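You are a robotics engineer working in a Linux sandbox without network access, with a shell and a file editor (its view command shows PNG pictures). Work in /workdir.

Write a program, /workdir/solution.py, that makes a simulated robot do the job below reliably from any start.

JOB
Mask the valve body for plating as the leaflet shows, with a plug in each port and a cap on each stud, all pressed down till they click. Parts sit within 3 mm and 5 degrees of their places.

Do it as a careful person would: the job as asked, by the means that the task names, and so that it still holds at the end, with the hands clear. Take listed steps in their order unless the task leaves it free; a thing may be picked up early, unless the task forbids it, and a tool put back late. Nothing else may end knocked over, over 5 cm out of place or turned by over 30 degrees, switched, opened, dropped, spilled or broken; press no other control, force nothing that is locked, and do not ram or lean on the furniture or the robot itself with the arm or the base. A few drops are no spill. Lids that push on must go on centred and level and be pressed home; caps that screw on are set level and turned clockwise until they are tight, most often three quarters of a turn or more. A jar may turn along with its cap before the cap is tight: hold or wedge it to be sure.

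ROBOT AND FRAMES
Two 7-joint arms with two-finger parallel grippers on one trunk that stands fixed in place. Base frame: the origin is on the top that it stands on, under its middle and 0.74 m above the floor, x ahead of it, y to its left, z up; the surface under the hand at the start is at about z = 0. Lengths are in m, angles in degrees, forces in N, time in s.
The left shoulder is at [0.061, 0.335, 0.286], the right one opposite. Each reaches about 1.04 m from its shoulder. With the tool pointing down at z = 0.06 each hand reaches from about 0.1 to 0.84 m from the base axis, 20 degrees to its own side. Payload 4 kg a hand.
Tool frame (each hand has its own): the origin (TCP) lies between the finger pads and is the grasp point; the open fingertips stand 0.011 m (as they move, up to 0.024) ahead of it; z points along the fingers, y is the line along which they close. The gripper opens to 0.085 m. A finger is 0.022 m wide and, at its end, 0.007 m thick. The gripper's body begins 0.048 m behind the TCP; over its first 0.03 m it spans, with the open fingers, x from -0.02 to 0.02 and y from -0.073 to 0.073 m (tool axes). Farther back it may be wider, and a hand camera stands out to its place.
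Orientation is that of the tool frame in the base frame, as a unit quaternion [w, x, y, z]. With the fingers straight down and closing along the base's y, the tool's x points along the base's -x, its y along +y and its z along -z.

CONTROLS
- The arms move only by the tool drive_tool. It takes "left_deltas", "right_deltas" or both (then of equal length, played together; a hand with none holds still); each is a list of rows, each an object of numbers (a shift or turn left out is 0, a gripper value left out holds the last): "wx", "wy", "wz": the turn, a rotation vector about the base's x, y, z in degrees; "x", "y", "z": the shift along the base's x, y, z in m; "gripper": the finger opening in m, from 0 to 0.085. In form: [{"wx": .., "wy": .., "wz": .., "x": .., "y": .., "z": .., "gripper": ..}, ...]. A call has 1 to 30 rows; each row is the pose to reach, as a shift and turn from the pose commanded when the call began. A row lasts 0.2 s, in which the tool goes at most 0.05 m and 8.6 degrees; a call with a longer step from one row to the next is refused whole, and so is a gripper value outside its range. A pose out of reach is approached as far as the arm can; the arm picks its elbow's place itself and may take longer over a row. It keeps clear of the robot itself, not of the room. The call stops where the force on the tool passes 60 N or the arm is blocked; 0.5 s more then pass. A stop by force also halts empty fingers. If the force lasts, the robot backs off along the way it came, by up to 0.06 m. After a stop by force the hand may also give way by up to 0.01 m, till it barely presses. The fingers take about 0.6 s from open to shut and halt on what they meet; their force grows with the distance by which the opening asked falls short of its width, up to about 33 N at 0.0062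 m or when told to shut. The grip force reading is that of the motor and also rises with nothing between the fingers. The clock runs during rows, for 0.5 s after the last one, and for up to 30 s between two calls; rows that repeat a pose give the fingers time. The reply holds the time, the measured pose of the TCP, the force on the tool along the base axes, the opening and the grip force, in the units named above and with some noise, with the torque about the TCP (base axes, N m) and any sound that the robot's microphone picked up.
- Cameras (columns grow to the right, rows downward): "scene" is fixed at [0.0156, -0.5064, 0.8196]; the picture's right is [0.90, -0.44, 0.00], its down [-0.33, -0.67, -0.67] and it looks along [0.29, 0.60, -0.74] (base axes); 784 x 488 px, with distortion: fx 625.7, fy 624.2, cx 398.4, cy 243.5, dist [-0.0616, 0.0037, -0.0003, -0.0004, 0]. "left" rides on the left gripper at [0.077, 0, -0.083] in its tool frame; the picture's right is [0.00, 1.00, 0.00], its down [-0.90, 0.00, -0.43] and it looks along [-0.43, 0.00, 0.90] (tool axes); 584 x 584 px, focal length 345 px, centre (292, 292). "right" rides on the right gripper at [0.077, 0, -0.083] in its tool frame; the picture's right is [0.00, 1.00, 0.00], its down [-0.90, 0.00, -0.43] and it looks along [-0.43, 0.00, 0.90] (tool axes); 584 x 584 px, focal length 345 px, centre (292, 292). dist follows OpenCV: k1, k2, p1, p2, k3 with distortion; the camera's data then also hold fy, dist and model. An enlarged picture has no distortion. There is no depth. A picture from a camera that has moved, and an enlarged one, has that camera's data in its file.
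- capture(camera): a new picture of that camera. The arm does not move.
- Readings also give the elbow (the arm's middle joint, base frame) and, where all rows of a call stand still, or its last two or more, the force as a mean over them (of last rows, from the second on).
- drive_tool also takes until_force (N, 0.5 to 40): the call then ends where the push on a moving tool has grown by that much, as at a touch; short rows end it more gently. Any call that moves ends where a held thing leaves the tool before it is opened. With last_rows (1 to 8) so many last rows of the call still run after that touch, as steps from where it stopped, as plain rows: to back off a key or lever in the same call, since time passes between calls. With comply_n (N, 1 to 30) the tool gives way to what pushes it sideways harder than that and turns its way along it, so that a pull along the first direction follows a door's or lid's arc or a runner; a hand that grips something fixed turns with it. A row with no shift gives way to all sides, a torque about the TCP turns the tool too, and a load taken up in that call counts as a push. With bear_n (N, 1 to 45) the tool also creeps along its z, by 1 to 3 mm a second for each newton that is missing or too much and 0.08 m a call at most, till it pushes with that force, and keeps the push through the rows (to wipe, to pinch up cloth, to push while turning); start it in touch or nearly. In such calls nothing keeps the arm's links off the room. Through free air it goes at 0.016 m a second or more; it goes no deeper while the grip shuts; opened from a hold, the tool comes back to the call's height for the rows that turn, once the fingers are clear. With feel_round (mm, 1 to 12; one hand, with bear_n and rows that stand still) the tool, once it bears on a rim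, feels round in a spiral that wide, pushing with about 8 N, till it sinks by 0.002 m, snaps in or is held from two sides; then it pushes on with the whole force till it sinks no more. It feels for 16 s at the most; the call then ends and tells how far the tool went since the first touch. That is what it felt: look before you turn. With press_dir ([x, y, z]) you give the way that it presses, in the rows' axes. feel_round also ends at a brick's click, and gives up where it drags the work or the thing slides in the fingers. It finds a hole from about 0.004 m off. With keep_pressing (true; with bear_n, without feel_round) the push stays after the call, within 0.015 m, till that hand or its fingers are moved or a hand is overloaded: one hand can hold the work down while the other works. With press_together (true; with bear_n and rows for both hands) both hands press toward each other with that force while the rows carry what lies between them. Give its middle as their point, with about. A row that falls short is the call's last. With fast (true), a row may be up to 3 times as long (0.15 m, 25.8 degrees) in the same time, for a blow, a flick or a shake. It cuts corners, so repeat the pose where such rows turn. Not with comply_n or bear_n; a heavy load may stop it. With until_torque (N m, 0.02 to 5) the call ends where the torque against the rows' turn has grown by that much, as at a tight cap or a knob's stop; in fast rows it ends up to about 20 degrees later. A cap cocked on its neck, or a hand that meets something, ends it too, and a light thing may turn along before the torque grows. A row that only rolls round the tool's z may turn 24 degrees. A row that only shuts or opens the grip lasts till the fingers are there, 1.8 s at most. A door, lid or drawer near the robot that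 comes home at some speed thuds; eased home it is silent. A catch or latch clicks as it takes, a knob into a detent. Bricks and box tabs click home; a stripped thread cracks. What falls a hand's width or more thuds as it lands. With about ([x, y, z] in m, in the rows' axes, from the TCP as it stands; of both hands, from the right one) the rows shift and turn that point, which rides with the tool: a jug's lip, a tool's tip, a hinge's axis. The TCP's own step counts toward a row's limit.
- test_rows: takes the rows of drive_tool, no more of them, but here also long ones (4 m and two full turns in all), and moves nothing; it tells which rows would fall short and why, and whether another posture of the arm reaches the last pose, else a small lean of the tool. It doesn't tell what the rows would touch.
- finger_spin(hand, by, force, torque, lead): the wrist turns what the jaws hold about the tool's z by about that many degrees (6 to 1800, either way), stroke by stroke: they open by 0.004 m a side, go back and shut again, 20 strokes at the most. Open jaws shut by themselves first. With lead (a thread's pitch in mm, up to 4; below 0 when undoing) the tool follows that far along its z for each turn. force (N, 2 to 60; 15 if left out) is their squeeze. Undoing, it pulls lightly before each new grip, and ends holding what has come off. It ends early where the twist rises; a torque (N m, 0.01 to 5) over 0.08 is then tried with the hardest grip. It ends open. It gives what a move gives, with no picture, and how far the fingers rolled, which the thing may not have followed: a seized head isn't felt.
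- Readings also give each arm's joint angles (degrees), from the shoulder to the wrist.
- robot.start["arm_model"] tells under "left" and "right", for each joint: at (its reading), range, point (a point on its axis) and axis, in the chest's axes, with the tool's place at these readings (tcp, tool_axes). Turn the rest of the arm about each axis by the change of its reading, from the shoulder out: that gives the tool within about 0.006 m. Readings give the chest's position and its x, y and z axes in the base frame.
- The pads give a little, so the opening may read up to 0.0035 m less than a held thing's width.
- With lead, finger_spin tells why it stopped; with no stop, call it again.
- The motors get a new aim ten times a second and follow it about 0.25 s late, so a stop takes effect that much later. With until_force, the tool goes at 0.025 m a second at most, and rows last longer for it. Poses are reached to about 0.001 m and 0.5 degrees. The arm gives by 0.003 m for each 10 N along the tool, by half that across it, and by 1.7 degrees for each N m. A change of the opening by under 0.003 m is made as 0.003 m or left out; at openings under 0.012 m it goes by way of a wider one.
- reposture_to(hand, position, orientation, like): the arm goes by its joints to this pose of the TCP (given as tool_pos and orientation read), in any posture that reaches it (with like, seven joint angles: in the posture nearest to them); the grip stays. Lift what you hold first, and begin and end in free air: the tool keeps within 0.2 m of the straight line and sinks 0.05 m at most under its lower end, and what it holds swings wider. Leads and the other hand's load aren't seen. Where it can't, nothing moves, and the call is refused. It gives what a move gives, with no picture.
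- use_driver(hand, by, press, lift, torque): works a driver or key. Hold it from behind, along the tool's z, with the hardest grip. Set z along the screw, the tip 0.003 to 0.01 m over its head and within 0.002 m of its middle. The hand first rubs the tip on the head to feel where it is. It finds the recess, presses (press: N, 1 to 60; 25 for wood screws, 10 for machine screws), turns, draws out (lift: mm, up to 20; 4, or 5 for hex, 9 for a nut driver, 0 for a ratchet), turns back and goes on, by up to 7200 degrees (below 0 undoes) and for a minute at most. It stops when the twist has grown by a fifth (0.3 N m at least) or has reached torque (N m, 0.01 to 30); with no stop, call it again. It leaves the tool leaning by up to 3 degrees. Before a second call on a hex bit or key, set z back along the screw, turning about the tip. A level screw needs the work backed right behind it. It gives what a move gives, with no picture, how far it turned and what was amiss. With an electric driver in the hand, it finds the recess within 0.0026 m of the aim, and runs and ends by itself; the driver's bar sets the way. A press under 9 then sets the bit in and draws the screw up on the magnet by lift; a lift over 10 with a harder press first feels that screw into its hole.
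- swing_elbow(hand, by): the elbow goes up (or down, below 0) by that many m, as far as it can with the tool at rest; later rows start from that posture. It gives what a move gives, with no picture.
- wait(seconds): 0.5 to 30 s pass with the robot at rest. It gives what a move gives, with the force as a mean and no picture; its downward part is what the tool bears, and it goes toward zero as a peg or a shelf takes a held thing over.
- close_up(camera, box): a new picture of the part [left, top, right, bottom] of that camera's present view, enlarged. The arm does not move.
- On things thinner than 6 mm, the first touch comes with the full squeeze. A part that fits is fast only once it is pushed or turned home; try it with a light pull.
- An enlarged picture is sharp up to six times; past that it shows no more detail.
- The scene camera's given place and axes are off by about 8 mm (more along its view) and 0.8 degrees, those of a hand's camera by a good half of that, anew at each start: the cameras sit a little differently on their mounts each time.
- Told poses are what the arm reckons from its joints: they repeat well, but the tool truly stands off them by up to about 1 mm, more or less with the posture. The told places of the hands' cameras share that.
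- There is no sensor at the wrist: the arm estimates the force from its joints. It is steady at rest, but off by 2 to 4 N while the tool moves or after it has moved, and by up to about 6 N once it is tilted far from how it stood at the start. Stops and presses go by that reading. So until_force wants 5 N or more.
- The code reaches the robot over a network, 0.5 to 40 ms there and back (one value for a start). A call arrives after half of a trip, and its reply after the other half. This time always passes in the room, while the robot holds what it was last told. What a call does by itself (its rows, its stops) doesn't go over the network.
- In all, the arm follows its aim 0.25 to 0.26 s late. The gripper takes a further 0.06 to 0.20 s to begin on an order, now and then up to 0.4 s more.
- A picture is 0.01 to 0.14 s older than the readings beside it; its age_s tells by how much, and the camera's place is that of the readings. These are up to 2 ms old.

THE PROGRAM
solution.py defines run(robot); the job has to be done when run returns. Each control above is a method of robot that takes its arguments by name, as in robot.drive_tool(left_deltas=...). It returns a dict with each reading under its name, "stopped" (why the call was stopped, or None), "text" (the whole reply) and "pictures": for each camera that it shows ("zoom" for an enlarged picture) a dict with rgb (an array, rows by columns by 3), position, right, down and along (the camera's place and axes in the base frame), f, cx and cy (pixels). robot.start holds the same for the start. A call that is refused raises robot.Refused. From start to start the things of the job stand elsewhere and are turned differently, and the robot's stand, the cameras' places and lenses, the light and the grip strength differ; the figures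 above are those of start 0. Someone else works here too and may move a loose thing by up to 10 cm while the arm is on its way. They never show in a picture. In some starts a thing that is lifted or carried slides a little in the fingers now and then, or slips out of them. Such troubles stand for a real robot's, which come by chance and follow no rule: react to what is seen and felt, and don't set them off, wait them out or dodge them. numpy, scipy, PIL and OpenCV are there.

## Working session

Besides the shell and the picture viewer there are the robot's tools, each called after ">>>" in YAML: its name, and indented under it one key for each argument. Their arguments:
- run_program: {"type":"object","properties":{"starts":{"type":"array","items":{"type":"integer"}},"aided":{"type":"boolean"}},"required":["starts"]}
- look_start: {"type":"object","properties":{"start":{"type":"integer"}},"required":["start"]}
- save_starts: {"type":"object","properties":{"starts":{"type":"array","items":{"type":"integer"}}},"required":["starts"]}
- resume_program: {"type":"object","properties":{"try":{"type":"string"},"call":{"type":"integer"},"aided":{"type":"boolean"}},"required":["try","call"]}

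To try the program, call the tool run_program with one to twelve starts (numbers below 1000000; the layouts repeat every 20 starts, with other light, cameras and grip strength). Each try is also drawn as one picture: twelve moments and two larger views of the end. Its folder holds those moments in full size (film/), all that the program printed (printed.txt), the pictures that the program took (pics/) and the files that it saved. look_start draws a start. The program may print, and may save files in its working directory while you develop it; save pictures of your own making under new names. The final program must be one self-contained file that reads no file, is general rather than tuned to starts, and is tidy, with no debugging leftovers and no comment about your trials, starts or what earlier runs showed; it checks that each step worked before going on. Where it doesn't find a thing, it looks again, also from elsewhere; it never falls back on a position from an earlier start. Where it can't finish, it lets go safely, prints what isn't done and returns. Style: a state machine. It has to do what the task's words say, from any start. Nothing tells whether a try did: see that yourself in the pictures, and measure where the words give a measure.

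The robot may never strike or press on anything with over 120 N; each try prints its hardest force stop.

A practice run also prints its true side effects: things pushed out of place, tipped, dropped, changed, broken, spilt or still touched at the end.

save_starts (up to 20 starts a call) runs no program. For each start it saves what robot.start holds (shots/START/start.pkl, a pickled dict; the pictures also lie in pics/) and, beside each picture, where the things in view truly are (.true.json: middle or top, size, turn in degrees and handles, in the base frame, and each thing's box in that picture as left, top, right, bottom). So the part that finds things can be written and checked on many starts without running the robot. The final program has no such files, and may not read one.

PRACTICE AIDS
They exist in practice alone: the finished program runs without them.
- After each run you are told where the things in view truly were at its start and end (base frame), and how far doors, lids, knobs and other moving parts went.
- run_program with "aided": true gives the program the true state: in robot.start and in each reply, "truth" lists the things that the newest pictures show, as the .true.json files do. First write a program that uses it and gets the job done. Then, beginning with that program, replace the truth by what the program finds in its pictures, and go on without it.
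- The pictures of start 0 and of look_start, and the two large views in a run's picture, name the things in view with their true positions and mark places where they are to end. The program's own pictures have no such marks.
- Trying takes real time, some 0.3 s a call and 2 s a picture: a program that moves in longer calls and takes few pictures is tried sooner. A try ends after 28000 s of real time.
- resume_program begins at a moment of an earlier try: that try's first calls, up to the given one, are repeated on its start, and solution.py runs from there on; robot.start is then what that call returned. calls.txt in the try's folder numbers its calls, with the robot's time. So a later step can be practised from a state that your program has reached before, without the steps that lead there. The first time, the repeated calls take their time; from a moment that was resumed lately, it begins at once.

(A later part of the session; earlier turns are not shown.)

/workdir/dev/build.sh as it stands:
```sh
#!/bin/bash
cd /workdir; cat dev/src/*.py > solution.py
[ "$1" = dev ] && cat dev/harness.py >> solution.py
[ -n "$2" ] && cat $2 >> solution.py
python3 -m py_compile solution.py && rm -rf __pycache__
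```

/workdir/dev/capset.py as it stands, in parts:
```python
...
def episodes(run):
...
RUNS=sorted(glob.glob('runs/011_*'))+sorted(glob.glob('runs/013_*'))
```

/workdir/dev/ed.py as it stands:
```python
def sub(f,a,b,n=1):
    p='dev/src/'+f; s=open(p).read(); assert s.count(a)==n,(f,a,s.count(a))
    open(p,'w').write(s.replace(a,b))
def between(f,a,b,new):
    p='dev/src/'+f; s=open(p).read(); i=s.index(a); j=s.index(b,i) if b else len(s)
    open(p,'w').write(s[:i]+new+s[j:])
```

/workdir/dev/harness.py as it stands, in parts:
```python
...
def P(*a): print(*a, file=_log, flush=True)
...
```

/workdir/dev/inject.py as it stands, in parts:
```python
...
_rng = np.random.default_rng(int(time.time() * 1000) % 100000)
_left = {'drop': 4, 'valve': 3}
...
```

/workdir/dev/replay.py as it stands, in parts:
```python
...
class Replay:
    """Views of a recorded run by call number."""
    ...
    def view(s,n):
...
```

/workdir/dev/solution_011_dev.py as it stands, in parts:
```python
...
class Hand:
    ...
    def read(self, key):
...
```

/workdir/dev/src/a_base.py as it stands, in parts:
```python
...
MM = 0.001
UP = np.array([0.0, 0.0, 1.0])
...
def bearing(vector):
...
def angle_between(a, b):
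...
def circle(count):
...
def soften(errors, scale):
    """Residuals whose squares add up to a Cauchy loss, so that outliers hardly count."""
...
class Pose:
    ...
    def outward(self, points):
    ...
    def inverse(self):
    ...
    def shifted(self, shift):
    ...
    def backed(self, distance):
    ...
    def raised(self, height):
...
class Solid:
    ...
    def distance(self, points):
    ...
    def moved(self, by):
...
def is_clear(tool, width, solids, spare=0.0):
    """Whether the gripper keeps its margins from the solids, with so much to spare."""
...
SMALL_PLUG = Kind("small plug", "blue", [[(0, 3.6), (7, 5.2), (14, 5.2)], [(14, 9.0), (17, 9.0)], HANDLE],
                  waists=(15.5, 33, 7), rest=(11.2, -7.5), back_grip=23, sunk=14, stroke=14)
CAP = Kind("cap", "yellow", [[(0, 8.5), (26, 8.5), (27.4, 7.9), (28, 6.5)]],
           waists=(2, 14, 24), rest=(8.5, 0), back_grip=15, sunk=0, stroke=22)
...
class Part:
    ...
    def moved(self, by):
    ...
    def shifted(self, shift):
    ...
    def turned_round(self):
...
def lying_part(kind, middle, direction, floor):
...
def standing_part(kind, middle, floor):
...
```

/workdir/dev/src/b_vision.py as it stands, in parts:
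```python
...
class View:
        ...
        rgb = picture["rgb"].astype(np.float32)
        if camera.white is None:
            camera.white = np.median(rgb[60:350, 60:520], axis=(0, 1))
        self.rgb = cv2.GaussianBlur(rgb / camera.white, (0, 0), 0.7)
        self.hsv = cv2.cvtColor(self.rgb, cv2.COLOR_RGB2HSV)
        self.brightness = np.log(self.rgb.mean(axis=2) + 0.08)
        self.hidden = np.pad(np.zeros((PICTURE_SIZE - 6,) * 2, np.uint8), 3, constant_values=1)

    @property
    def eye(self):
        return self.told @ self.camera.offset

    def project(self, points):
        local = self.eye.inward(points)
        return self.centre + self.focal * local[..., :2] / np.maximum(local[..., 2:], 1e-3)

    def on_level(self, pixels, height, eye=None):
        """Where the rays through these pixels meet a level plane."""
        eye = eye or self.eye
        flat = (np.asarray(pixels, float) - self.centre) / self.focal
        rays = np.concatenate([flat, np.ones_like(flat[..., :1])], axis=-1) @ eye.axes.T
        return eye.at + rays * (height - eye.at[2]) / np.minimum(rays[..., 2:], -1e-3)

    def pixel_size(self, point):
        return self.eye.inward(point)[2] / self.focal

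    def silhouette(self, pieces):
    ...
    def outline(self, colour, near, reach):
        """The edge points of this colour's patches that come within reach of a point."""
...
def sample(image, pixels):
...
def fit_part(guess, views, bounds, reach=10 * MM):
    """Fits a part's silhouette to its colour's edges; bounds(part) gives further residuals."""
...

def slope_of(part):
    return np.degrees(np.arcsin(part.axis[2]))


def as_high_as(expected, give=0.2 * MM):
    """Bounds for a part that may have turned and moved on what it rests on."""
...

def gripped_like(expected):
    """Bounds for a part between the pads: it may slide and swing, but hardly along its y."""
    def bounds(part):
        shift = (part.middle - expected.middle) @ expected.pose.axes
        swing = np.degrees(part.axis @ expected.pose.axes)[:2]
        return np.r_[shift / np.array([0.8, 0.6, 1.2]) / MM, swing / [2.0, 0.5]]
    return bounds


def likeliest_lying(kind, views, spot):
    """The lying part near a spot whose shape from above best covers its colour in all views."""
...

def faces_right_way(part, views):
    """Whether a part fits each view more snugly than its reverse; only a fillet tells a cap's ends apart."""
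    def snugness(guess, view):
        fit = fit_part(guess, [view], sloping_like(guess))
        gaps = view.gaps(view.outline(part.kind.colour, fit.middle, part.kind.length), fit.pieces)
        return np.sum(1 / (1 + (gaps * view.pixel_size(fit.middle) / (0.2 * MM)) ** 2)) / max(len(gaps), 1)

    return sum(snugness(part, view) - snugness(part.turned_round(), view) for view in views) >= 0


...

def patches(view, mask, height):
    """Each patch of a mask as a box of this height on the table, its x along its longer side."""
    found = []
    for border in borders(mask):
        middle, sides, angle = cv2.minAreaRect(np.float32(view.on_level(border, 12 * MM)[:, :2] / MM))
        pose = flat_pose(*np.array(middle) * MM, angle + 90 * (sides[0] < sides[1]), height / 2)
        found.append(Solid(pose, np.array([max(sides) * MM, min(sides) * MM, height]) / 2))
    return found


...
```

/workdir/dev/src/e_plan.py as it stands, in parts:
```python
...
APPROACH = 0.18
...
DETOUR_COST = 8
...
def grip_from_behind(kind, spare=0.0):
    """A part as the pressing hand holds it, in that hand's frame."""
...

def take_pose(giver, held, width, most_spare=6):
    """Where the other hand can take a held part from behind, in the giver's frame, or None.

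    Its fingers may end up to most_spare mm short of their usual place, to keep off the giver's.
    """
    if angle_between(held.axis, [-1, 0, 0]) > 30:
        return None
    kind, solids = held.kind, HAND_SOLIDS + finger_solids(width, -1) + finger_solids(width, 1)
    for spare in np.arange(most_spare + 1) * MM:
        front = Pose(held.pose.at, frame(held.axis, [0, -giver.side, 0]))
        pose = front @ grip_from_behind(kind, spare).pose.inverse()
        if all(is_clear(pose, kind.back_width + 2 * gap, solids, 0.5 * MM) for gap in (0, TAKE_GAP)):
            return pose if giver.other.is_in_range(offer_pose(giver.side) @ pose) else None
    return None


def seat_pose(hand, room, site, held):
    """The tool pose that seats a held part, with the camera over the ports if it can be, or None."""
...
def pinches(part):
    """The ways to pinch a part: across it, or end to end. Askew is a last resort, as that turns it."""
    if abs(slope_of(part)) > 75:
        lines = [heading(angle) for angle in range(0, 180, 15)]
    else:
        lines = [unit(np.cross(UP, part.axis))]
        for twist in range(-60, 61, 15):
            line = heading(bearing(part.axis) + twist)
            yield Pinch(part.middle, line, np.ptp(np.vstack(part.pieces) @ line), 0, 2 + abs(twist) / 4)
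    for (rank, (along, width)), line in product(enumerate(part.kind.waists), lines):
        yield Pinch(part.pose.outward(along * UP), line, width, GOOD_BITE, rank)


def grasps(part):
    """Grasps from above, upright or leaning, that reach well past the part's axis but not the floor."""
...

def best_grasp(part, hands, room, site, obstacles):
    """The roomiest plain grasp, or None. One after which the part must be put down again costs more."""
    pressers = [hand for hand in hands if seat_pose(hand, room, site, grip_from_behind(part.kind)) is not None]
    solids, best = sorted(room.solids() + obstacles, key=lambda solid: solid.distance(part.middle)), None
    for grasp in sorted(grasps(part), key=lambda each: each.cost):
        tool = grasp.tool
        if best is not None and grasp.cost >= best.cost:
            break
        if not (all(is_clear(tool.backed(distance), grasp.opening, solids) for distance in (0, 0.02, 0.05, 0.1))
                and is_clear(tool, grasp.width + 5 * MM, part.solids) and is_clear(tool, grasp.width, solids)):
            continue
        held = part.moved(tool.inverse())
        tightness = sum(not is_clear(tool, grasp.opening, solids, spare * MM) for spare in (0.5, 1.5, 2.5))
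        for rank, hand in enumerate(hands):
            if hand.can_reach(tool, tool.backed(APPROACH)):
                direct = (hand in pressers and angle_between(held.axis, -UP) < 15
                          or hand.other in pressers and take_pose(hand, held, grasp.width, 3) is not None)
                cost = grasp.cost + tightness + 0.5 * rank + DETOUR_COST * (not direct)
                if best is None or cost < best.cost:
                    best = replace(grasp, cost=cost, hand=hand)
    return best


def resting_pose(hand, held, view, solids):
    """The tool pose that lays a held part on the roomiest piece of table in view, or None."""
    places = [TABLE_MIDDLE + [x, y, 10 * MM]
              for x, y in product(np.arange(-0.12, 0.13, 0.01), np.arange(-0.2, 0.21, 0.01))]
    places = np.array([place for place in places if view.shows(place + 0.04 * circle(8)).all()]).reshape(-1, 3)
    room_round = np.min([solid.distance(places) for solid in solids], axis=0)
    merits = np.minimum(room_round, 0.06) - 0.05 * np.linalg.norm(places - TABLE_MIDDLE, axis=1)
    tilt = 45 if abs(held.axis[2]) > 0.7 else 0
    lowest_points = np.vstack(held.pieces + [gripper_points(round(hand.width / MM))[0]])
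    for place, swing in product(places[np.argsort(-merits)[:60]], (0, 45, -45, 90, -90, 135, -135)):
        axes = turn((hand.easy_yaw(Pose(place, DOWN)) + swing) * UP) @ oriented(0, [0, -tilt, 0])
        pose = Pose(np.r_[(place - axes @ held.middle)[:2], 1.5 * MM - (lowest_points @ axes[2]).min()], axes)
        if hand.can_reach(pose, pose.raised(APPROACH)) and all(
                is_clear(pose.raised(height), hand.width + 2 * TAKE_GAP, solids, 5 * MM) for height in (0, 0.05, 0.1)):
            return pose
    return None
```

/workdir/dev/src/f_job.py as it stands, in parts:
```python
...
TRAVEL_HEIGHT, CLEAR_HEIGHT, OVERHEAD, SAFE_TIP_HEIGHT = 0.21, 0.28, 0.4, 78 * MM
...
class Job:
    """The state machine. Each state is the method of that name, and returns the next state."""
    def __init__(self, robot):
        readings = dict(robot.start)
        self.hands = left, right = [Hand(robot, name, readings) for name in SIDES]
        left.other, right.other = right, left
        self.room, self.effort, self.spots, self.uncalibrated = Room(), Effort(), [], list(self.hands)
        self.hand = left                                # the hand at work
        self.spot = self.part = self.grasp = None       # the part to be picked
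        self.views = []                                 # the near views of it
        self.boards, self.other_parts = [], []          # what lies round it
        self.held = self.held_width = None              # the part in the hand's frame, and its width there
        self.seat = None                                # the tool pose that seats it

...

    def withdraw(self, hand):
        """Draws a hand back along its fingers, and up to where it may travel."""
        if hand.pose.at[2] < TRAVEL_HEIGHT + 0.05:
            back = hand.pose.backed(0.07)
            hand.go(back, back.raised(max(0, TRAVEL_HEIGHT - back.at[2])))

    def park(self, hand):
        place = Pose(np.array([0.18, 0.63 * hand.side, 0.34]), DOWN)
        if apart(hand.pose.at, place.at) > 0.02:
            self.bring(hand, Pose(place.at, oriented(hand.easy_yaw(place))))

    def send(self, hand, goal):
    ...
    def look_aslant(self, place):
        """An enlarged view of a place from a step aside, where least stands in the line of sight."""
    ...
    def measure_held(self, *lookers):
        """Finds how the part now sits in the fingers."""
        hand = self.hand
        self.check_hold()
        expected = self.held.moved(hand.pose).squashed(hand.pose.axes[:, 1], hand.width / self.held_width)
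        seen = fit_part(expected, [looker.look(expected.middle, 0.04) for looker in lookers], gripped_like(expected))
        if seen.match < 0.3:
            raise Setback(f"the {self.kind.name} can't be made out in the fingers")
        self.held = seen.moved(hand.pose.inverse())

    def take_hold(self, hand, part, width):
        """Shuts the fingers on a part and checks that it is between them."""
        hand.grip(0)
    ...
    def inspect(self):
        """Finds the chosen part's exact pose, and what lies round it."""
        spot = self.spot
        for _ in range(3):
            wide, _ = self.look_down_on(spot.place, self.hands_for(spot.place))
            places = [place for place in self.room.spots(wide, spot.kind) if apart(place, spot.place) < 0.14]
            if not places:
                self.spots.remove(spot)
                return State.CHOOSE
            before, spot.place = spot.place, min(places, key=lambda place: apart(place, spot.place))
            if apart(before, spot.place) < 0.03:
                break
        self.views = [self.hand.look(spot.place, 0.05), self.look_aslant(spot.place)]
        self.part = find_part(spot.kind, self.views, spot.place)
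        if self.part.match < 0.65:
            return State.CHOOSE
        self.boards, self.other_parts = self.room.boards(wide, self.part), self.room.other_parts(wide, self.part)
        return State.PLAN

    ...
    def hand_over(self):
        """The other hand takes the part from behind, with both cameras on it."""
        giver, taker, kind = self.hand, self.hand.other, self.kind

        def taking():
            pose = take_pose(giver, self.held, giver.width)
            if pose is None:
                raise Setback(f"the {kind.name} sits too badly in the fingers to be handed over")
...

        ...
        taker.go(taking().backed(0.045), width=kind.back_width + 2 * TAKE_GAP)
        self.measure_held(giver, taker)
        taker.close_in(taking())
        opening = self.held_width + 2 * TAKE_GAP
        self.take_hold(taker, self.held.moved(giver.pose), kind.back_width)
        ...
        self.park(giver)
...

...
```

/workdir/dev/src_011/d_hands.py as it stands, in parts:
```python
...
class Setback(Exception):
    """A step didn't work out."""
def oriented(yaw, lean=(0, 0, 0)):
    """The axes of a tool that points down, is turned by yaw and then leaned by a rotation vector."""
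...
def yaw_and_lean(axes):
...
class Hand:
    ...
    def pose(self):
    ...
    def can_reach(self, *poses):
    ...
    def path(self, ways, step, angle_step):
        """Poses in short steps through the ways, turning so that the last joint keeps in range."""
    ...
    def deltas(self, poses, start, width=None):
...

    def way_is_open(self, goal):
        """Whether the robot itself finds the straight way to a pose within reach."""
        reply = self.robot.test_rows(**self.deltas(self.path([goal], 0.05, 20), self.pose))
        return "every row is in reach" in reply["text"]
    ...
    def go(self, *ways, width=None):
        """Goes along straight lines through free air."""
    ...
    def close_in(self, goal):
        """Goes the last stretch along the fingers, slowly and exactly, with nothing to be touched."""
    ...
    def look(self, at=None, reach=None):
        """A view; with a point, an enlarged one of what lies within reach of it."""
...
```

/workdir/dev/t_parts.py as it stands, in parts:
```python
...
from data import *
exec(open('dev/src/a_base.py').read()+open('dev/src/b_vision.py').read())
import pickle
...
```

View /tmp/m.png

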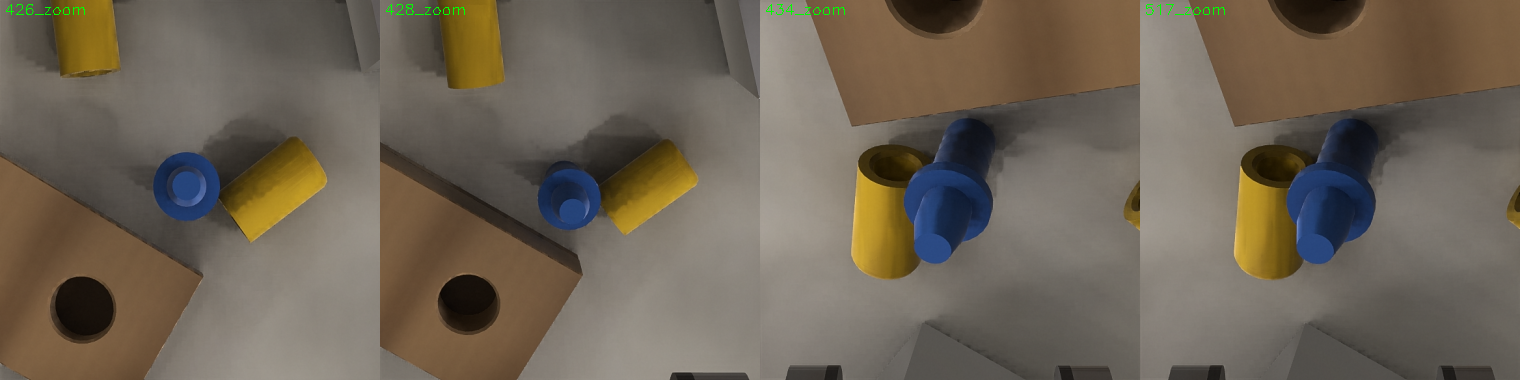

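```bash
cd /workdir; cat > /tmp/e.py <<'EOF'
import sys; sys.path.insert(0,'dev')
from ed import *
sub('a_base.py','''    @property
    def pieces(self):
        return [self.pose''','''    @property
    def slope(self):
        return np.degrees(np.arcsin(np.clip(self.axis[2], -1, 1)))

    @property
    def stands(self):
        return abs(self.slope) > 75

    @property
    def pieces(self):
        return [self.pose''')
between('b_vision.py','def slope_of(part):','def gripped_like','''def as_high_as(expected):
    """Bounds for a part that may have turned and moved on what it rests on."""
    return lambda part: [(part.middle[2] - expected.middle[2]) / (0.2 * MM), (part.slope - expected.slope) / 0.5]


def sloping_like(expected):
    """Loose bounds for a part at any height, which may also lean on something."""
    return lambda part: soften(np.array([part.slope - expected.slope]), 1.0)


def upright(part):
    """Bounds for a part that stands on one end."""
    return part.axis[:2] / 0.002


''')
between('b_vision.py','def faces_right_way','def patches','''def shows_bore(cap, view):
    """Whether a cap's back face, which has to be turned to the camera, has a dark middle."""
    rim, middle = (sample(view.brightness, view.project(cap.pose.outward(CAP.length * UP + radius * circle(24))))
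                   for radius in (7 * MM, 3 * MM))
    return np.percentile(rim - middle, 25) > 0.4


def faces_right_way(cap, views):
    """Whether a cap's ends are as supposed: the bore tells if it stands, else the closed end's fillet."""
    if cap.stands:
        return not shows_bore(cap, views[0]) if cap.slope > 0 else shows_bore(cap.turned_round(), views[0])

    def snugness(guess, view):
        fit = fit_part(guess, [view], sloping_like(guess))
        gaps = view.gaps(view.outline(CAP.colour, fit.middle, CAP.length), fit.pieces)
        return np.sum(1 / (1 + (gaps * view.pixel_size(fit.middle) / (0.2 * MM)) ** 2)) / max(len(gaps), 1)

    return sum(snugness(cap, view) - snugness(cap.turned_round(), view) for view in views) >= 0


def find_part(kind, from_above, aslant, spot):
    """The part near a spot, from two views: lying either way round, or standing on either end."""
    views = [from_above, aslant]
    lying = likeliest_lying(kind, views, spot)
    standing = standing_part(kind, lying.middle, lying.lowest)
    guesses = [lying, lying_part(kind, lying.middle, bearing(-lying.axis), lying.lowest),
               standing, standing.turned_round()]
    part = max((fit_part(guess, views, sloping_like(guess)) for guess in guesses), key=lambda fit: fit.match)
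    if part.stands:
        part = fit_part(part, views, upright)
    if kind is CAP and not faces_right_way(part, [from_above]):
        part = part.turned_round()
    part.match = np.mean([fit_part(part, [view], as_high_as(part)).match for view in views])
    return part.shifted(-part.lowest * UP) if part.lowest < 4 * MM else part


''')
sub('e_plan.py','if abs(slope_of(part)) > 75:','if part.stands:')
sub('e_plan.py','''    if angle_between(held.axis, [-1, 0, 0]) > 30:
        return None
    kind, solids''','''    if not lies_across(held.axis):
        return None
    kind, solids''')
sub('e_plan.py','''def take_pose(giver''','''def lies_along(axis):
    """Whether a part with this axis in the tool frame points away from the hand, as it must to be pressed in."""
    return -axis[2] > np.cos(np.radians(15))


def lies_across(axis):
    """Whether a part with this axis in the tool frame has its back end clear of the fingers and the camera."""
    return -axis[0] > np.cos(np.radians(30))


def take_pose(giver''')
between('e_plan.py','def best_grasp','def resting_pose','''def best_grasp(part, hands, room, site, obstacles):
    """The roomiest plain grasp, or None. One after which the part must be put down again costs more."""
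    def least_cost(grasp):
        axis = part.axis @ grasp.tool.axes
        return grasp.cost + DETOUR_COST * (not lies_along(axis) and not lies_across(axis))

    pressers = [hand for hand in hands if seat_pose(hand, room, site, grip_from_behind(part.kind)) is not None]
    solids, best = sorted(room.solids() + obstacles, key=lambda solid: solid.distance(part.middle)), None
    for grasp in sorted(grasps(part), key=least_cost):
        tool = grasp.tool
        if best is not None and least_cost(grasp) >= best.cost:
            break
        if not (all(is_clear(tool.backed(distance), grasp.opening, solids) for distance in (0, 0.02, 0.05, 0.1))
                and is_clear(tool, grasp.width + 5 * MM, part.solids) and is_clear(tool, grasp.width, solids)):
            continue
        held = part.moved(tool.inverse())
        tightness = sum(not is_clear(tool, grasp.opening, solids, spare * MM) for spare in (0.5, 1.5, 2.5))
        for rank, hand in enumerate(hands):
            if hand.can_reach(tool, tool.backed(APPROACH)):
                direct = (hand in pressers and lies_along(held.axis)
                          or hand.other in pressers and take_pose(hand, held, grasp.width, 3) is not None)
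                cost = grasp.cost + tightness + 0.5 * rank + DETOUR_COST * (not direct)
                if best is None or cost < best.cost:
                    best = replace(grasp, cost=cost, hand=hand)
    return best


''')
sub('e_plan.py','(0, 45, -45, 90, -90, 135, -135)','(45, -45, 90, -90, 0, 135, -135)')
sub('d_hands.py','''    def way_is_open(self, goal):
        """Whether the robot itself finds the straight way to a pose within reach."""
        reply = self.robot.test_rows(**self.deltas(self.path([goal], 0.05, 20), self.pose))''','''    def way_is_open(self, *ways):
        """Whether the robot itself finds the straight lines through these poses within reach."""
        reply = self.robot.test_rows(**self.deltas(self.path(ways, 0.05, 20), self.pose))''')
between('f_job.py','    def withdraw','    def park','''    def withdraw(self, hand):
        """Draws a hand back along its fingers and up to where it may travel; upright, if the wrist needs that."""
        if hand.pose.at[2] < TRAVEL_HEIGHT + 0.05:
            back = hand.pose.backed(0.07)
            high = back.raised(max(0, TRAVEL_HEIGHT - back.at[2]))
            if hand.way_is_open(back, high):
                hand.go(back, high)
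            else:
                hand.go(*[back] * hand.way_is_open(back), Pose(high.at, oriented(yaw_and_lean(high.axes)[0])))

''')
sub('f_job.py','''        """Finds how the part now sits in the fingers."""''','''        """Finds how the part now sits in the fingers; returns the views."""''')
sub('f_job.py','''        seen = fit_part(expected, [looker.look(expected.middle, 0.04) for looker in lookers], gripped_like(expected))
''','''        views = [looker.look(expected.middle, 0.04) for looker in lookers]
        seen = fit_part(expected, views, gripped_like(expected))
''')
sub('f_job.py','''        self.held = seen.moved(hand.pose.inverse())

''','''        self.held = seen.moved(hand.pose.inverse())
        return views

''')
sub('f_job.py','''        self.views = [self.hand.look(spot.place, 0.05), self.look_aslant(spot.place)]
        self.part = find_part(spot.kind, self.views, spot.place)
''','''        self.views = [self.hand.look(spot.place, 0.05)]
        self.part = find_part(spot.kind, self.views[0], self.look_aslant(spot.place), spot.place)
''')
sub('f_job.py','# the near views of it','# the views of it from above')
sub('f_job.py','''        self.measure_held(giver, taker)
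        taker.close_in(taking())
''','''        _, from_behind = self.measure_held(giver, taker)
        if kind is CAP and shows_bore(self.held.moved(giver.pose), from_behind):
            raise Setback("the cap is held by its closed end")
        taker.close_in(taking())
''')
EOF
python3 /tmp/e.py; grep -n "slope_of" -r dev/src dev/*.py | cut -c1-120; cat dev/t_odd.py | head -60
```

```text
dev/solution_011_dev.py:462:def slope_of(part):
dev/solution_011_dev.py:468:    return lambda part: [(part.middle[2] - expected.middle[2]) / give, (slope_of(part) - slo
dev/solution_011_dev.py:473:    return lambda part: soften(np.array([slope_of(part) - slope_of(expected)]), 1.0)
dev/t_fillet.py:11:        print(run[5:],e['ok'],e['lying'],np.array([snug(p,v)-snug(p.turned_round(),v) for v in map(R.
dev/t_odd.py:41:    if g is None: print('NONE',i,mode,kind.name,'slope %.0f'%slope_of(part),'h',h,'rel %.0f'%((bearing(p
exec(open('dev/common.py').read())
rng=np.random.default_rng(int(sys.argv[1])); N=int(sys.argv[2])
L,R=[Hand(None,n,{}) for n in SIDES]; L.other,R.other=R,L
def gap(part,solids):
    pts=np.vstack([np.linspace(p[:32],p[-32:],8).reshape(-1,3) if len(p)==64 else p for p in part.pieces]+[s.surface(3*MM) for s in part.solids[1:]])
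    return min(s.distance(pts).min() for s in solids)
def slide(part,direction,solids):
    for k in range(200):
        n=part.shifted(direction*0.5*MM)
        if gap(n,solids)<0: return part
        part=n
    return None
res={}
for i in range(N):
    room=Room(); room.valve=flat_pose(0.24,0.03,rng.uniform(0,360),VALVE_TOP); room.leaflet=leaflet_solid(flat_pose(0.43,0,0),-.21,.21)
    site=rng.integers(7); room.filled=set(range(site)); kind=SITES[site][0]
    bp=flat_pose(0.25,-0.16,rng.uniform(-20,20)); h=rng.choice([0.014,0.022])
    true=[box((-.07,-.025,0),(.07,.025,h)).moved(bp)]; boards=[box((-.072,-.027,0),(.072,.027,BOARD_HEIGHT)).moved(bp)]
    mode=['lean board','by board','lean valve','by valve','on valve','stand'][i%6]
    base=bp if 'board' in mode else flat_pose(*room.valve.at[:2],bearing(room.valve.axes[:,0]))
    solids=true+room.solids(); s=rng.choice([-1,1]); out=base.axes[:,1]*s; start=base.outward([rng.uniform(-.06,.06),s*0.072 if 'valve' in mode else s*0.055,0])
    if mode.startswith('lean'):
        sl=np.radians(rng.uniform(25,70)); up=heading(bearing(-out)+rng.uniform(-25,25))*np.cos(sl)+UP*np.sin(sl)
        part=Part(kind,Pose(start-up*kind.length/2,frame_round(up)))
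        if rng.random()<.5: part=part.turned_round()
        part=slide(part.shifted(-part.lowest*UP),-out,solids)
    elif mode.startswith('by'): part=slide(lying_part(kind,start,rng.uniform(0,360),0),-out,solids)
    elif mode=='on valve':
        for k in range(500):
            part=lying_part(kind,room.valve.outward([rng.uniform(-.065,.065),rng.uniform(-.035,.035),0]),rng.uniform(0,360),VALVE_TOP+0.0005)
            if gap(part,solids)>0: break
    else:
        part=standing_part(kind,start,0)
        if kind is not CAP or rng.random()<.5: part=part.turned_round()
        part=slide(part,-out,solids)
    if part is None or gap(part,solids)<0: continue
    room.loose_patches=lambda *a: [box((-.071,-.026,0),(.071,.026,BOARD_HEIGHT)).moved(bp)]; boards=room.boards(None,part)
    t=time.time(); g=best_grasp(part,[R,L],room,site,boards)
    res.setdefault(mode,[]).append(g is not None)
    if g is not None and g.cost>14: print('  hard',i,mode,kind.name,'cost %.1f w%.0f'%(g.cost,g.width*1e3),part.moved(g.tool.inverse()).axis,'%.0fs'%(time.time()-t))
    if g is None: print('NONE',i,mode,kind.name,'slope %.0f'%slope_of(part),'h',h,'rel %.0f'%((bearing(part.axis)-bearing(out)+180)%360-180),'%.0fs'%(time.time()-t),flush=True)
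print({k:'%d/%d'%(sum(v),len(v)) for k,v in res.items()})
```

```bash
cd /workdir; cat > /tmp/e.py <<'EOF'
import sys; sys.path.insert(0,'dev')
from ed import *
between('f_job.py','            if hand.way_is_open(back, high):','    def park','''            straightened = Pose(high.at, oriented(yaw_and_lean(high.axes)[0]))
            routes = (ways for ways in ([back, high], [back, straightened]) if hand.way_is_open(*ways))
            hand.go(*next(routes, [straightened]))

''')
EOF
python3 /tmp/e.py; sed -i 's/slope_of(\([a-z]*\))/\1.slope/' dev/t_odd.py dev/t_fillet.py
cat > dev/t_find2.py <<'EOF'
exec(open('dev/capset.py').read())
import sys
bad=0;n=0
for run in RUNS[int(sys.argv[1])::2]:
    R,eps=episodes(run)
    for e in eps:
        if e['ok'] is None and not e['part'].stands: continue
        true=e['part'] if e['ok'] is not False else e['part'].turned_round()
        v=[R.view(k) for k in e['lying']]
        p=find_part(CAP,v[0],v[1],true.middle*[1,1,0]); n+=1
        first=p.axis@true.axis>0; second=faces_right_way(true,[v[0],v[2]])
        if not first or not second or true.stands: print(run,e['lying'],first,second,p.axis,p.match)
print(n)
if sys.argv[1]=='0':
    R=Replay('runs/013_start0')
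    for a,b,c in [(377,379,384),(432,434,438),(457,459,464)]:
        p=find_part(SMALL_PLUG,R.view(a),R.view(b),np.array([.22,.056,0])); s=fit_part(p,[R.view(c)],as_high_as(p)); print(p.middle*1e3,p.axis,p.match,s.middle*1e3,s.axis,s.match)
EOF
(python3 dev/t_find2.py 0 > /tmp/o0 2>&1 &  python3 dev/t_find2.py 1 > /tmp/o1 2>&1; wait); cat /tmp/o0 /tmp/o1; time timeout 500 python3 dev/t_odd.py 5 60
```

```text
runs/013_start15 [495, 497, 501] True True [-0. -0.  1.] 0.9773371104815864
30
[223.3   57.14  20.5 ] [-0.  0. -1.] 0.9 [223.12  56.67  20.55] [-0.  0. -1.] 0.8048327137546468
[223.51  57.22  20.5 ] [-0. -0. -1.] 0.8833865814696485 [222.91  57.08  20.6 ] [ 0.01  0.01 -1.  ] 0.8222222222222222
[223.21  57.07  20.5 ] [-0.  0. -1.] 0.9024822695035462 [223.16  56.83  20.56] [-0.  0. -1.] 0.8085501858736059
runs/013_start16 [436, 438, 442] True True [-0.  0. -1.] 0.7655786350148368
29
  hard 3 by valve small plug cost 19.6 w40 [-0.51 -0.86  0.02] 0s
  hard 8 lean valve cap cost 15.2 w17 [0.66 0.   0.75] 1s
  hard 9 by valve cap cost 23.3 w31 [-0.69 -0.71 -0.15] 0s
  hard 10 on valve cap cost 22.1 w32 [-0.5  -0.87  0.  ] 1s
  hard 12 lean board cap cost 25.7 w32 [ 0.   -0.89  0.47] 3s
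  hard 13 by board cap cost 18.2 w31 [ 0.26 -0.97  0.  ] 0s
  hard 16 on valve large plug cost 26.6 w30 [-0.84 -0.49  0.23] 2s
  hard 21 by valve cap cost 16.2 w28 [ 0. -1.  0.] 0s
  hard 25 by board small plug cost 17.2 w42 [-0.26 -0.96  0.13] 0s
  hard 30 lean board cap cost 19.0 w17 [ 0.67  0.   -0.74] 1s
  hard 34 on valve cap cost 21.5 w32 [ 0.5  -0.87  0.  ] 1s
  hard 37 by board large plug cost 18.2 w42 [ 0.25 -0.94  0.23] 1s
  hard 40 on valve cap cost 30.0 w28 [-0.87 -0.5   0.  ] 1s
  hard 48 lean board cap cost 18.0 w17 [ 0.67 -0.   -0.75] 2s
  hard 51 by valve cap cost 21.5 w32 [ 0.49 -0.87 -0.1 ] 0s
  hard 57 by valve small plug cost 21.1 w42 [ 0.28 -0.96  0.07] 0s
{'lean board': '10/10', 'by board': '10/10', 'lean valve': '10/10', 'by valve': '10/10', 'on valve': '10/10', 'stand': '10/10'}
real	0m56.100s
user	0m55.822s
sys	0m0.081s
```

```bash
cd /workdir; cat >> dev/inject.py <<'EOF'
_left['flip'] = 1; _flip = [False]
_faces, _inspect = faces_right_way, Job.inspect
def faces_right_way(cap, views): return _faces(cap, views) != _flip[0]
def _inspect2(job):
    _flip[0] = bool(job.spot.kind is CAP and _left['flip'] and _rng.random() < 0.5)
    if _flip[0]: _left['flip'] -= 1; P('** INJECT flip')
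    return _inspect(job)
Job.inspect = _inspect2
EOF
sed -i 's/_rng = np.random.default_rng(.*/_rng = np.random.default_rng()/' dev/inject.py
dev/build.sh dev dev/inject.py
```

```text
(no output)
```

>>> run_program:
  starts: [10,16,3,4,5,9,13,17]
  aided: true

```text
start 10: the program ran to its end; ended at 1372 s after 741 calls; force stops 0; side effects: none; picture: runs/014_start10/film.png
truly, at the start (base frame, m): valve body middle [0.214, 0.047, 0.032], turned 175.0 degrees; large masking plug middle [0.407, 0.182, 0.01], turned -124.0 degrees; large masking plug middle [0.2, 0.163, 0.01], turned -85.0 degrees; small masking plug middle [0.195, 0.329, 0.008], turned -78.0 degrees; small masking plug middle [0.308, 0.179, 0.008], turned 4.0 degrees; masking cap middle [0.275, -0.14, 0.009], turned -112.0 degrees; masking cap middle [0.187, -0.038, 0.009], turned -168.0 degrees; masking cap middle [0.331, 0.002, 0.009], turned -21.0 degrees; masking leaflet middle [0.555, 0.118, 0.133], turned -93.0 degrees; cap board middle [0.28, -0.07, 0.012], turned -90.0 degrees; plug holder middle [0.295, 0.25, 0.011], turned -90.0 degrees; thumb nut middle [0.367, 0.456, 0.026], turned -90.0 degrees; thumb nut middle [0.305, 0.456, 0.026], turned -90.0 degrees; red plug middle [0.37, -0.303, 0.007], turned 90.0 degrees; thumb nut middle [0.243, 0.456, 0.026], turned -90.0 degrees; rod cap middle [0.367, 0.512, 0.028], turned -90.0 degrees
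truly, at the end (base frame, m): valve body middle [0.214, 0.047, 0.032], turned 175.0 degrees; large masking plug middle [0.234, 0.066, 0.049], turned 48.0 degrees; large masking plug middle [0.194, 0.028, 0.049], turned -46.0 degrees; small masking plug middle [0.198, 0.07, 0.049], turned -144.0 degrees; small masking plug middle [0.266, 0.021, 0.049], turned 94.0 degrees; masking cap middle [0.162, 0.073, 0.056], turned -112.0 degrees; masking cap middle [0.158, 0.031, 0.056], turned -88.0 degrees; masking cap middle [0.27, 0.063, 0.056], turned -73.0 degrees; cap board middle [0.28, -0.07, 0.012], turned -90.0 degrees; plug holder middle [0.295, 0.25, 0.011], turned -90.0 degrees; masking leaflet middle [0.555, 0.118, 0.133], turned -93.0 degrees
ALIGN: injected: the held thing left the tool
ALIGN: injected: the held thing left the tool
TAMP: the large plug doesn't click
HAND_OVER: the left hand was stopped: stopped (left hand): the held thing left the tool; the commanded pose is now the measured one
ALIGN: injected: the held thing left the tool
The valve body is masked.

start 16: the program ran to its end; ended at 633 s after 303 calls; force stops 0; side effects: none; picture: runs/014_start16/film.png
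truly, at the start (base frame, m): valve body middle [0.273, 0.01, 0.032], turned -88.0 degrees; large masking plug middle [0.146, -0.116, 0.01], turned 170.0 degrees; large masking plug middle [0.209, 0.313, 0.01], turned -153.0 degrees; small masking plug middle [0.356, 0.026, 0.009], turned -55.0 degrees; small masking plug middle [0.13, 0.171, 0.008], turned -115.0 degrees; masking cap middle [0.251, -0.166, 0.009], turned 38.0 degrees; masking cap middle [0.377, -0.087, 0.009], turned 156.0 degrees; masking cap middle [0.147, 0.092, 0.009], turned -39.0 degrees; masking leaflet middle [0.549, 0.008, 0.133], turned -81.0 degrees; contact rod middle [0.367, 0.574, 0.074], turned -90.0 degrees; cap board middle [0.28, -0.12, 0.012], turned -90.0 degrees; rod cap middle [0.367, 0.462, 0.028], turned -90.0 degrees; bearing bush middle [0.367, 0.518, 0.017], turned -90.0 degrees; barrel leaflet middle [0.574, 0.74, 0.133], turned -90.0 degrees; thumb nut middle [0.367, 0.406, 0.026], turned -90.0 degrees; plug holder middle [0.295, 0.2, 0.011], turned -90.0 degrees
truly, at the end (base frame, m): valve body middle [0.273, 0.01, 0.032], turned -88.0 degrees; large masking plug middle [0.063, -0.09, 0.021], turned -31.0 degrees; large masking plug middle [0.209, 0.313, 0.01], turned -153.0 degrees; small masking plug middle [0.356, 0.026, 0.009], turned -55.0 degrees; small masking plug middle [0.13, 0.171, 0.008], turned -115.0 degrees; masking cap middle [0.251, -0.166, 0.009], turned 38.0 degrees; masking cap middle [0.377, -0.087, 0.009], turned 156.0 degrees; cap board middle [0.28, -0.12, 0.012], turned -90.0 degrees; black plug middle [0.21, -0.333, 0.007], turned 90.0 degrees; orange plug middle [0.29, -0.383, 0.007], turned 90.0 degrees
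ALIGN: the valve body can't be made out
PUT_DOWN: injected: the held thing left the tool
TAMP: the large plug doesn't click
ALIGN: injected: the held thing left the tool
TAMP: the large plug doesn't click
PUT_DOWN: injected: the held thing left the tool
PUT_DOWN: injected: the held thing left the tool
Not done: large plug, large plug, small plug, small plug, cap, cap, cap.

start 3: the program ran to its end; ended at 1469 s after 777 calls; force stops 0; side effects: none; picture: runs/014_start3/film.png
truly, at the start (base frame, m): valve body middle [0.18, -0.081, 0.032], turned 18.0 degrees; large masking plug middle [0.356, -0.098, 0.01], turned 70.0 degrees; large masking plug middle [0.094, 0.093, 0.01], turned -144.0 degrees; small masking plug middle [0.161, 0.076, 0.008], turned -27.0 degrees; small masking plug middle [0.247, 0.192, 0.008], turned -21.0 degrees; masking cap middle [0.355, -0.298, 0.009], turned 6.0 degrees; masking cap middle [0.209, -0.271, 0.009], turned -144.0 degrees; masking cap middle [0.302, 0.01, 0.009], turned -75.0 degrees; masking leaflet middle [0.557, -0.149, 0.133], turned -98.0 degrees; cap board middle [0.28, -0.22, 0.012], turned -90.0 degrees; red plug middle [0.37, -0.453, 0.007], turned 90.0 degrees; plug holder middle [0.295, 0.1, 0.011], turned -90.0 degrees; thumb nut middle [0.367, 0.306, 0.026], turned -90.0 degrees; orange plug middle [0.29, -0.483, 0.007], turned 90.0 degrees; rod cap middle [0.367, 0.362, 0.028], turned -90.0 degrees; black plug middle [0.21, -0.433, 0.007], turned 90.0 degrees
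truly, at the end (base frame, m): valve body middle [0.18, -0.081, 0.032], turned 18.0 degrees; large masking plug middle [0.191, -0.055, 0.049], turned 134.0 degrees; large masking plug middle [0.169, -0.106, 0.049], turned -30.0 degrees; small masking plug middle [0.122, -0.077, 0.049], turned 72.0 degrees; small masking plug middle [0.204, -0.095, 0.049], turned 170.0 degrees; masking cap middle [0.238, -0.084, 0.056], turned 89.0 degrees; masking cap middle [0.225, -0.044, 0.056], turned -58.0 degrees; masking cap middle [0.135, -0.117, 0.056], turned 123.0 degrees; cap board middle [0.28, -0.22, 0.012], turned -90.0 degrees; plug holder middle [0.295, 0.1, 0.011], turned -90.0 degrees; masking leaflet middle [0.557, -0.149, 0.133], turned -98.0 degrees; orange plug middle [0.29, -0.483, 0.007], turned 90.0 degrees; black plug middle [0.21, -0.433, 0.007], turned 90.0 degrees; red plug middle [0.37, -0.453, 0.007], turned 90.0 degrees
ALIGN: injected: the held thing left the tool
HAND_OVER: injected: the held thing left the tool
ALIGN: injected: the held thing left the tool
CHECK: a part isn't in its site
HAND_OVER: the cap is held by its closed end
HAND_OVER: injected: the held thing left the tool
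ALIGN: the right hand can't set the cap in
CHECK: a part isn't in its site
The valve body is masked.

start 4: the program ran to its end; ended at 1350 s after 726 calls; force stops 0; side effects: none; picture: runs/014_start4/film.png
truly, at the start (base frame, m): valve body middle [0.26, -0.06, 0.032], turned -90.0 degrees; large masking plug middle [0.103, -0.091, 0.01], turned -160.0 degrees; large masking plug middle [0.341, 0.053, 0.01], turned -61.0 degrees; small masking plug middle [0.338, 0.003, 0.009], turned 119.0 degrees; small masking plug middle [0.349, -0.117, 0.008], turned 33.0 degrees; masking cap middle [0.38, -0.166, 0.009], turned -131.0 degrees; masking cap middle [0.384, -0.035, 0.009], turned -17.0 degrees; masking cap middle [0.189, -0.046, 0.009], turned -171.0 degrees; masking leaflet middle [0.541, -0.084, 0.133], turned -98.0 degrees; plug holder middle [0.295, 0.1, 0.011], turned -90.0 degrees; thumb nut middle [0.367, 0.306, 0.026], turned -90.0 degrees; cap board middle [0.28, -0.22, 0.012], turned -90.0 degrees; thumb nut middle [0.305, 0.306, 0.026], turned -90.0 degrees; rod cap middle [0.367, 0.362, 0.028], turned -90.0 degrees; thumb nut middle [0.243, 0.306, 0.026], turned -90.0 degrees; contact disc middle [0.305, 0.362, 0.022], turned -90.0 degrees
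truly, at the end (base frame, m): valve body middle [0.26, -0.06, 0.032], turned -90.0 degrees; large masking plug middle [0.239, -0.042, 0.049], turned 56.0 degrees; large masking plug middle [0.281, -0.078, 0.049], turned -34.0 degrees; small masking plug middle [0.281, -0.006, 0.049], turned -180.0 degrees; small masking plug middle [0.239, -0.078, 0.049], turned -48.0 degrees; masking cap middle [0.239, -0.114, 0.056], turned -13.0 degrees; masking cap middle [0.239, -0.006, 0.056], turned -66.0 degrees; masking cap middle [0.281, -0.114, 0.056], turned -102.0 degrees; cap board middle [0.28, -0.22, 0.012], turned -90.0 degrees; plug holder middle [0.295, 0.1, 0.011], turned -90.0 degrees; masking leaflet middle [0.542, -0.084, 0.133], turned -98.0 degrees; orange plug middle [0.29, -0.483, 0.007], turned 90.0 degrees; black plug middle [0.21, -0.433, 0.007], turned 90.0 degrees; red plug middle [0.37, -0.453, 0.007], turned 90.0 degrees
ALIGN: injected: the held thing left the tool
CHECK: a part isn't in its site
HAND_OVER: injected: the held thing left the tool
ALIGN: injected: the held thing left the tool
CHECK: a part isn't in its site
PUT_DOWN: injected: the held thing left the tool
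CHECK: a part isn't in its site
CHECK: a part isn't in its site
The valve body is masked.

start 5: the program ran to its end; ended at 1048 s after 559 calls; force stops 0; side effects: none; picture: runs/014_start5/film.png
truly, at the start (base frame, m): valve body middle [0.26, 0.04, 0.032], turned -90.0 degrees; large masking plug middle [0.346, -0.009, 0.01], turned -146.0 degrees; large masking plug middle [0.138, -0.032, 0.01], turned -51.0 degrees; small masking plug middle [0.397, -0.089, 0.008], turned 122.0 degrees; small masking plug middle [0.347, 0.058, 0.008], turned -124.0 degrees; masking cap middle [0.184, 0.094, 0.009], turned -101.0 degrees; masking cap middle [0.184, -0.173, 0.009], turned 70.0 degrees; masking cap middle [0.363, -0.211, 0.009], turned -180.0 degrees; red plug middle [0.37, -0.353, 0.007], turned 90.0 degrees; masking leaflet middle [0.569, 0.062, 0.133], turned -81.0 degrees; orange plug middle [0.29, -0.383, 0.007], turned 90.0 degrees; plug holder middle [0.295, 0.2, 0.011], turned -90.0 degrees; cap board middle [0.28, -0.12, 0.012], turned -90.0 degrees; black plug middle [0.21, -0.333, 0.007], turned 90.0 degrees; thumb nut middle [0.367, 0.406, 0.026], turned -90.0 degrees; thumb nut middle [0.305, 0.406, 0.026], turned -90.0 degrees
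truly, at the end (base frame, m): valve body middle [0.26, 0.04, 0.032], turned -90.0 degrees; large masking plug middle [0.281, 0.022, 0.049], turned -115.0 degrees; large masking plug middle [0.239, 0.058, 0.049], turned -103.0 degrees; small masking plug middle [0.239, 0.022, 0.049], turned -31.0 degrees; small masking plug middle [0.281, 0.094, 0.049], turned 43.0 degrees; masking cap middle [0.239, 0.094, 0.056], turned -74.0 degrees; masking cap middle [0.281, -0.014, 0.056], turned 7.0 degrees; masking cap middle [0.239, -0.014, 0.056], turned -14.0 degrees; cap board middle [0.28, -0.12, 0.012], turned -90.0 degrees; plug holder middle [0.295, 0.2, 0.011], turned -90.0 degrees; masking leaflet middle [0.569, 0.062, 0.133], turned -81.0 degrees; black plug middle [0.21, -0.333, 0.007], turned 90.0 degrees; orange plug middle [0.29, -0.383, 0.007], turned 90.0 degrees
HAND_OVER: injected: the held thing left the tool
PUT_DOWN: injected: the held thing left the tool
HAND_OVER: injected: the held thing left the tool
HAND_OVER: injected: the held thing left the tool
CHECK: a part isn't in its site
The valve body is masked.

start 9: the program ran to its end; ended at 1588 s after 800 calls; force stops 1, the hardest at 86 N; side effects: none; picture: runs/014_start9/film.png
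truly, at the start (base frame, m): valve body middle [0.239, 0.07, 0.032], turned -2.0 degrees; large masking plug middle [0.345, -0.052, 0.01], turned -140.0 degrees; large masking plug middle [0.024, 0.116, 0.01], turned -72.0 degrees; small masking plug middle [0.118, 0.021, 0.009], turned -95.0 degrees; small masking plug middle [0.324, 0.16, 0.008], turned 133.0 degrees; masking cap middle [0.181, -0.174, 0.009], turned 66.0 degrees; masking cap middle [0.276, -0.166, 0.009], turned 142.0 degrees; masking cap middle [0.093, 0.135, 0.009], turned 81.0 degrees; masking leaflet middle [0.508, 0.052, 0.133], turned -90.0 degrees; contact rod middle [0.317, 0.574, 0.074], turned -90.0 degrees; rod cap middle [0.317, 0.462, 0.028], turned -90.0 degrees; thumb nut middle [0.317, 0.406, 0.026], turned -90.0 degrees; cap board middle [0.23, -0.12, 0.012], turned -90.0 degrees; bearing bush middle [0.317, 0.518, 0.017], turned -90.0 degrees; barrel leaflet middle [0.524, 0.74, 0.133], turned -90.0 degrees; thumb nut middle [0.255, 0.406, 0.026], turned -90.0 degrees
truly, at the end (base frame, m): valve body middle [0.239, 0.07, 0.032], turned -2.0 degrees; large masking plug middle [0.258, 0.09, 0.049], turned -62.0 degrees; large masking plug middle [0.22, 0.049, 0.049], turned 4.0 degrees; small masking plug middle [0.256, 0.048, 0.049], turned -29.0 degrees; small masking plug middle [0.186, 0.093, 0.049], turned -151.0 degrees; masking cap middle [0.294, 0.089, 0.056], turned -127.0 degrees; masking cap middle [0.184, 0.051, 0.056], turned -102.0 degrees; masking cap middle [0.292, 0.047, 0.056], turned 35.0 degrees; masking leaflet middle [0.508, 0.052, 0.133], turned -90.0 degrees; cap board middle [0.23, -0.12, 0.012], turned -90.0 degrees; plug holder middle [0.258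, 0.235, 0.011], turned -120.0 degrees; orange plug middle [0.24, -0.383, 0.007], turned 90.0 degrees; thumb nut middle [0.317, 0.406, 0.026], turned -90.0 degrees; thumb nut middle [0.255, 0.406, 0.026], turned -90.0 degrees; black plug middle [0.16, -0.333, 0.007], turned 90.0 degrees
HAND_OVER: injected: the held thing left the tool
HAND_OVER: injected: the held thing left the tool
PICK: the small plug has slipped out
HAND_OVER: injected: the held thing left the tool
ALIGN: injected: the held thing left the tool
PRESS: the cap doesn't go in
The valve body is masked.

start 13: the program ran to its end; ended at 1242 s after 656 calls; force stops 0; side effects: none; picture: runs/014_start13/film.png
truly, at the start (base frame, m): valve body middle [0.159, -0.003, 0.032], turned 151.0 degrees; large masking plug middle [0.286, 0.057, 0.01], turned -59.0 degrees; large masking plug middle [0.349, -0.036, 0.01], turned 126.0 degrees; small masking plug middle [0.136, 0.252, 0.009], turned -179.0 degrees; small masking plug middle [0.245, 0.246, 0.009], turned -92.0 degrees; masking cap middle [0.132, -0.153, 0.009], turned 132.0 degrees; masking cap middle [0.303, -0.043, 0.009], turned -46.0 degrees; masking cap middle [0.352, -0.18, 0.009], turned 61.0 degrees; masking leaflet middle [0.51, -0.065, 0.133], turned -83.0 degrees; thumb nut middle [0.317, 0.356, 0.026], turned -90.0 degrees; rod cap middle [0.317, 0.412, 0.028], turned -90.0 degrees; contact rod middle [0.317, 0.524, 0.074], turned -90.0 degrees; bearing bush middle [0.317, 0.468, 0.017], turned -90.0 degrees; thumb nut middle [0.255, 0.356, 0.026], turned -90.0 degrees; cap board middle [0.23, -0.17, 0.012], turned -90.0 degrees; contact disc middle [0.255, 0.412, 0.022], turned -90.0 degrees
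truly, at the end (base frame, m): valve body middle [0.159, -0.003, 0.032], turned 151.0 degrees; large masking plug middle [0.133, -0.013, 0.049], turned -43.0 degrees; large masking plug middle [0.185, 0.006, 0.049], turned 172.0 degrees; small masking plug middle [0.196, -0.048, 0.049], turned 70.0 degrees; small masking plug middle [0.153, 0.024, 0.049], turned -147.0 degrees; masking cap middle [0.216, -0.011, 0.056], turned -98.0 degrees; masking cap middle [0.101, 0.004, 0.056], turned -166.0 degrees; masking cap middle [0.122, 0.041, 0.056], turned -161.0 degrees; plug holder middle [0.245, 0.15, 0.011], turned -90.0 degrees; cap board middle [0.23, -0.17, 0.012], turned -90.0 degrees; orange plug middle [0.24, -0.433, 0.007], turned 90.0 degrees; thumb nut middle [0.193, 0.356, 0.026], turned -90.0 degrees; thumb nut middle [0.255, 0.356, 0.026], turned -90.0 degrees; red plug middle [0.32, -0.403, 0.007], turned 90.0 degrees; masking leaflet middle [0.51, -0.065, 0.133], turned -83.0 degrees; thumb nut middle [0.317, 0.356, 0.026], turned -90.0 degrees
HAND_OVER: injected: the held thing left the tool
HAND_OVER: injected: the held thing left the tool
HAND_OVER: injected: the held thing left the tool
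HAND_OVER: injected: the held thing left the tool
HAND_OVER: the cap is held by its closed end
The valve body is masked.

start 17: the program ran to its end; ended at 1444 s after 717 calls; force stops 0; side effects: none; picture: runs/014_start17/film.png
truly, at the start (base frame, m): valve body middle [0.229, -0.295, 0.032], turned -180.0 degrees; large masking plug middle [0.227, 0.273, 0.01], turned -124.0 degrees; large masking plug middle [0.125, 0.004, 0.01], turned -122.0 degrees; small masking plug middle [0.18, 0.078, 0.008], turned -40.0 degrees; small masking plug middle [0.209, 0.014, 0.008], turned -4.0 degrees; masking cap middle [0.276, 0.039, 0.009], turned -31.0 degrees; masking cap middle [0.342, -0.212, 0.009], turned 165.0 degrees; masking cap middle [0.2, -0.024, 0.009], turned 24.0 degrees; masking leaflet middle [0.518, 0.056, 0.133], turned -100.0 degrees; red plug middle [0.32, -0.403, 0.007], turned 90.0 degrees; orange plug middle [0.24, -0.433, 0.007], turned 90.0 degrees; cap board middle [0.23, -0.17, 0.012], turned -90.0 degrees
truly, at the end (base frame, m): valve body middle [0.229, -0.295, 0.032], turned -180.0 degrees; large masking plug middle [0.247, -0.274, 0.049], turned 152.0 degrees; large masking plug middle [0.211, -0.316, 0.049], turned 47.0 degrees; small masking plug middle [0.211, -0.274, 0.049], turned -161.0 degrees; small masking plug middle [0.283, -0.316, 0.049], turned -105.0 degrees; masking cap middle [0.175, -0.316, 0.056], turned 126.0 degrees; masking cap middle [0.283, -0.274, 0.056], turned 105.0 degrees; plug holder middle [0.246, 0.15, 0.011], turned -90.0 degrees; orange plug middle [0.24, -0.433, 0.007], turned 90.0 degrees; black plug middle [0.16, -0.383, 0.007], turned 90.0 degrees; thumb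 nut middle [0.193, 0.356, 0.026], turned -90.0 degrees; red plug middle [0.32, -0.403, 0.007], turned 90.0 degrees; thumb nut middle [0.255, 0.356, 0.026], turned -90.0 degrees
HAND_OVER: injected: the held thing left the tool
HAND_OVER: injected: the held thing left the tool
HAND_OVER: the cap is held by its closed end
PUT_DOWN: the right hand was stopped: stopped (right hand): the held thing left the tool; the commanded pose is now the measured one
HAND_OVER: injected: the held thing left the tool
PUT_DOWN: the left hand was stopped: stopped (left hand): the held thing left the tool; the commanded pose is now the measured one
Not done: cap.
```

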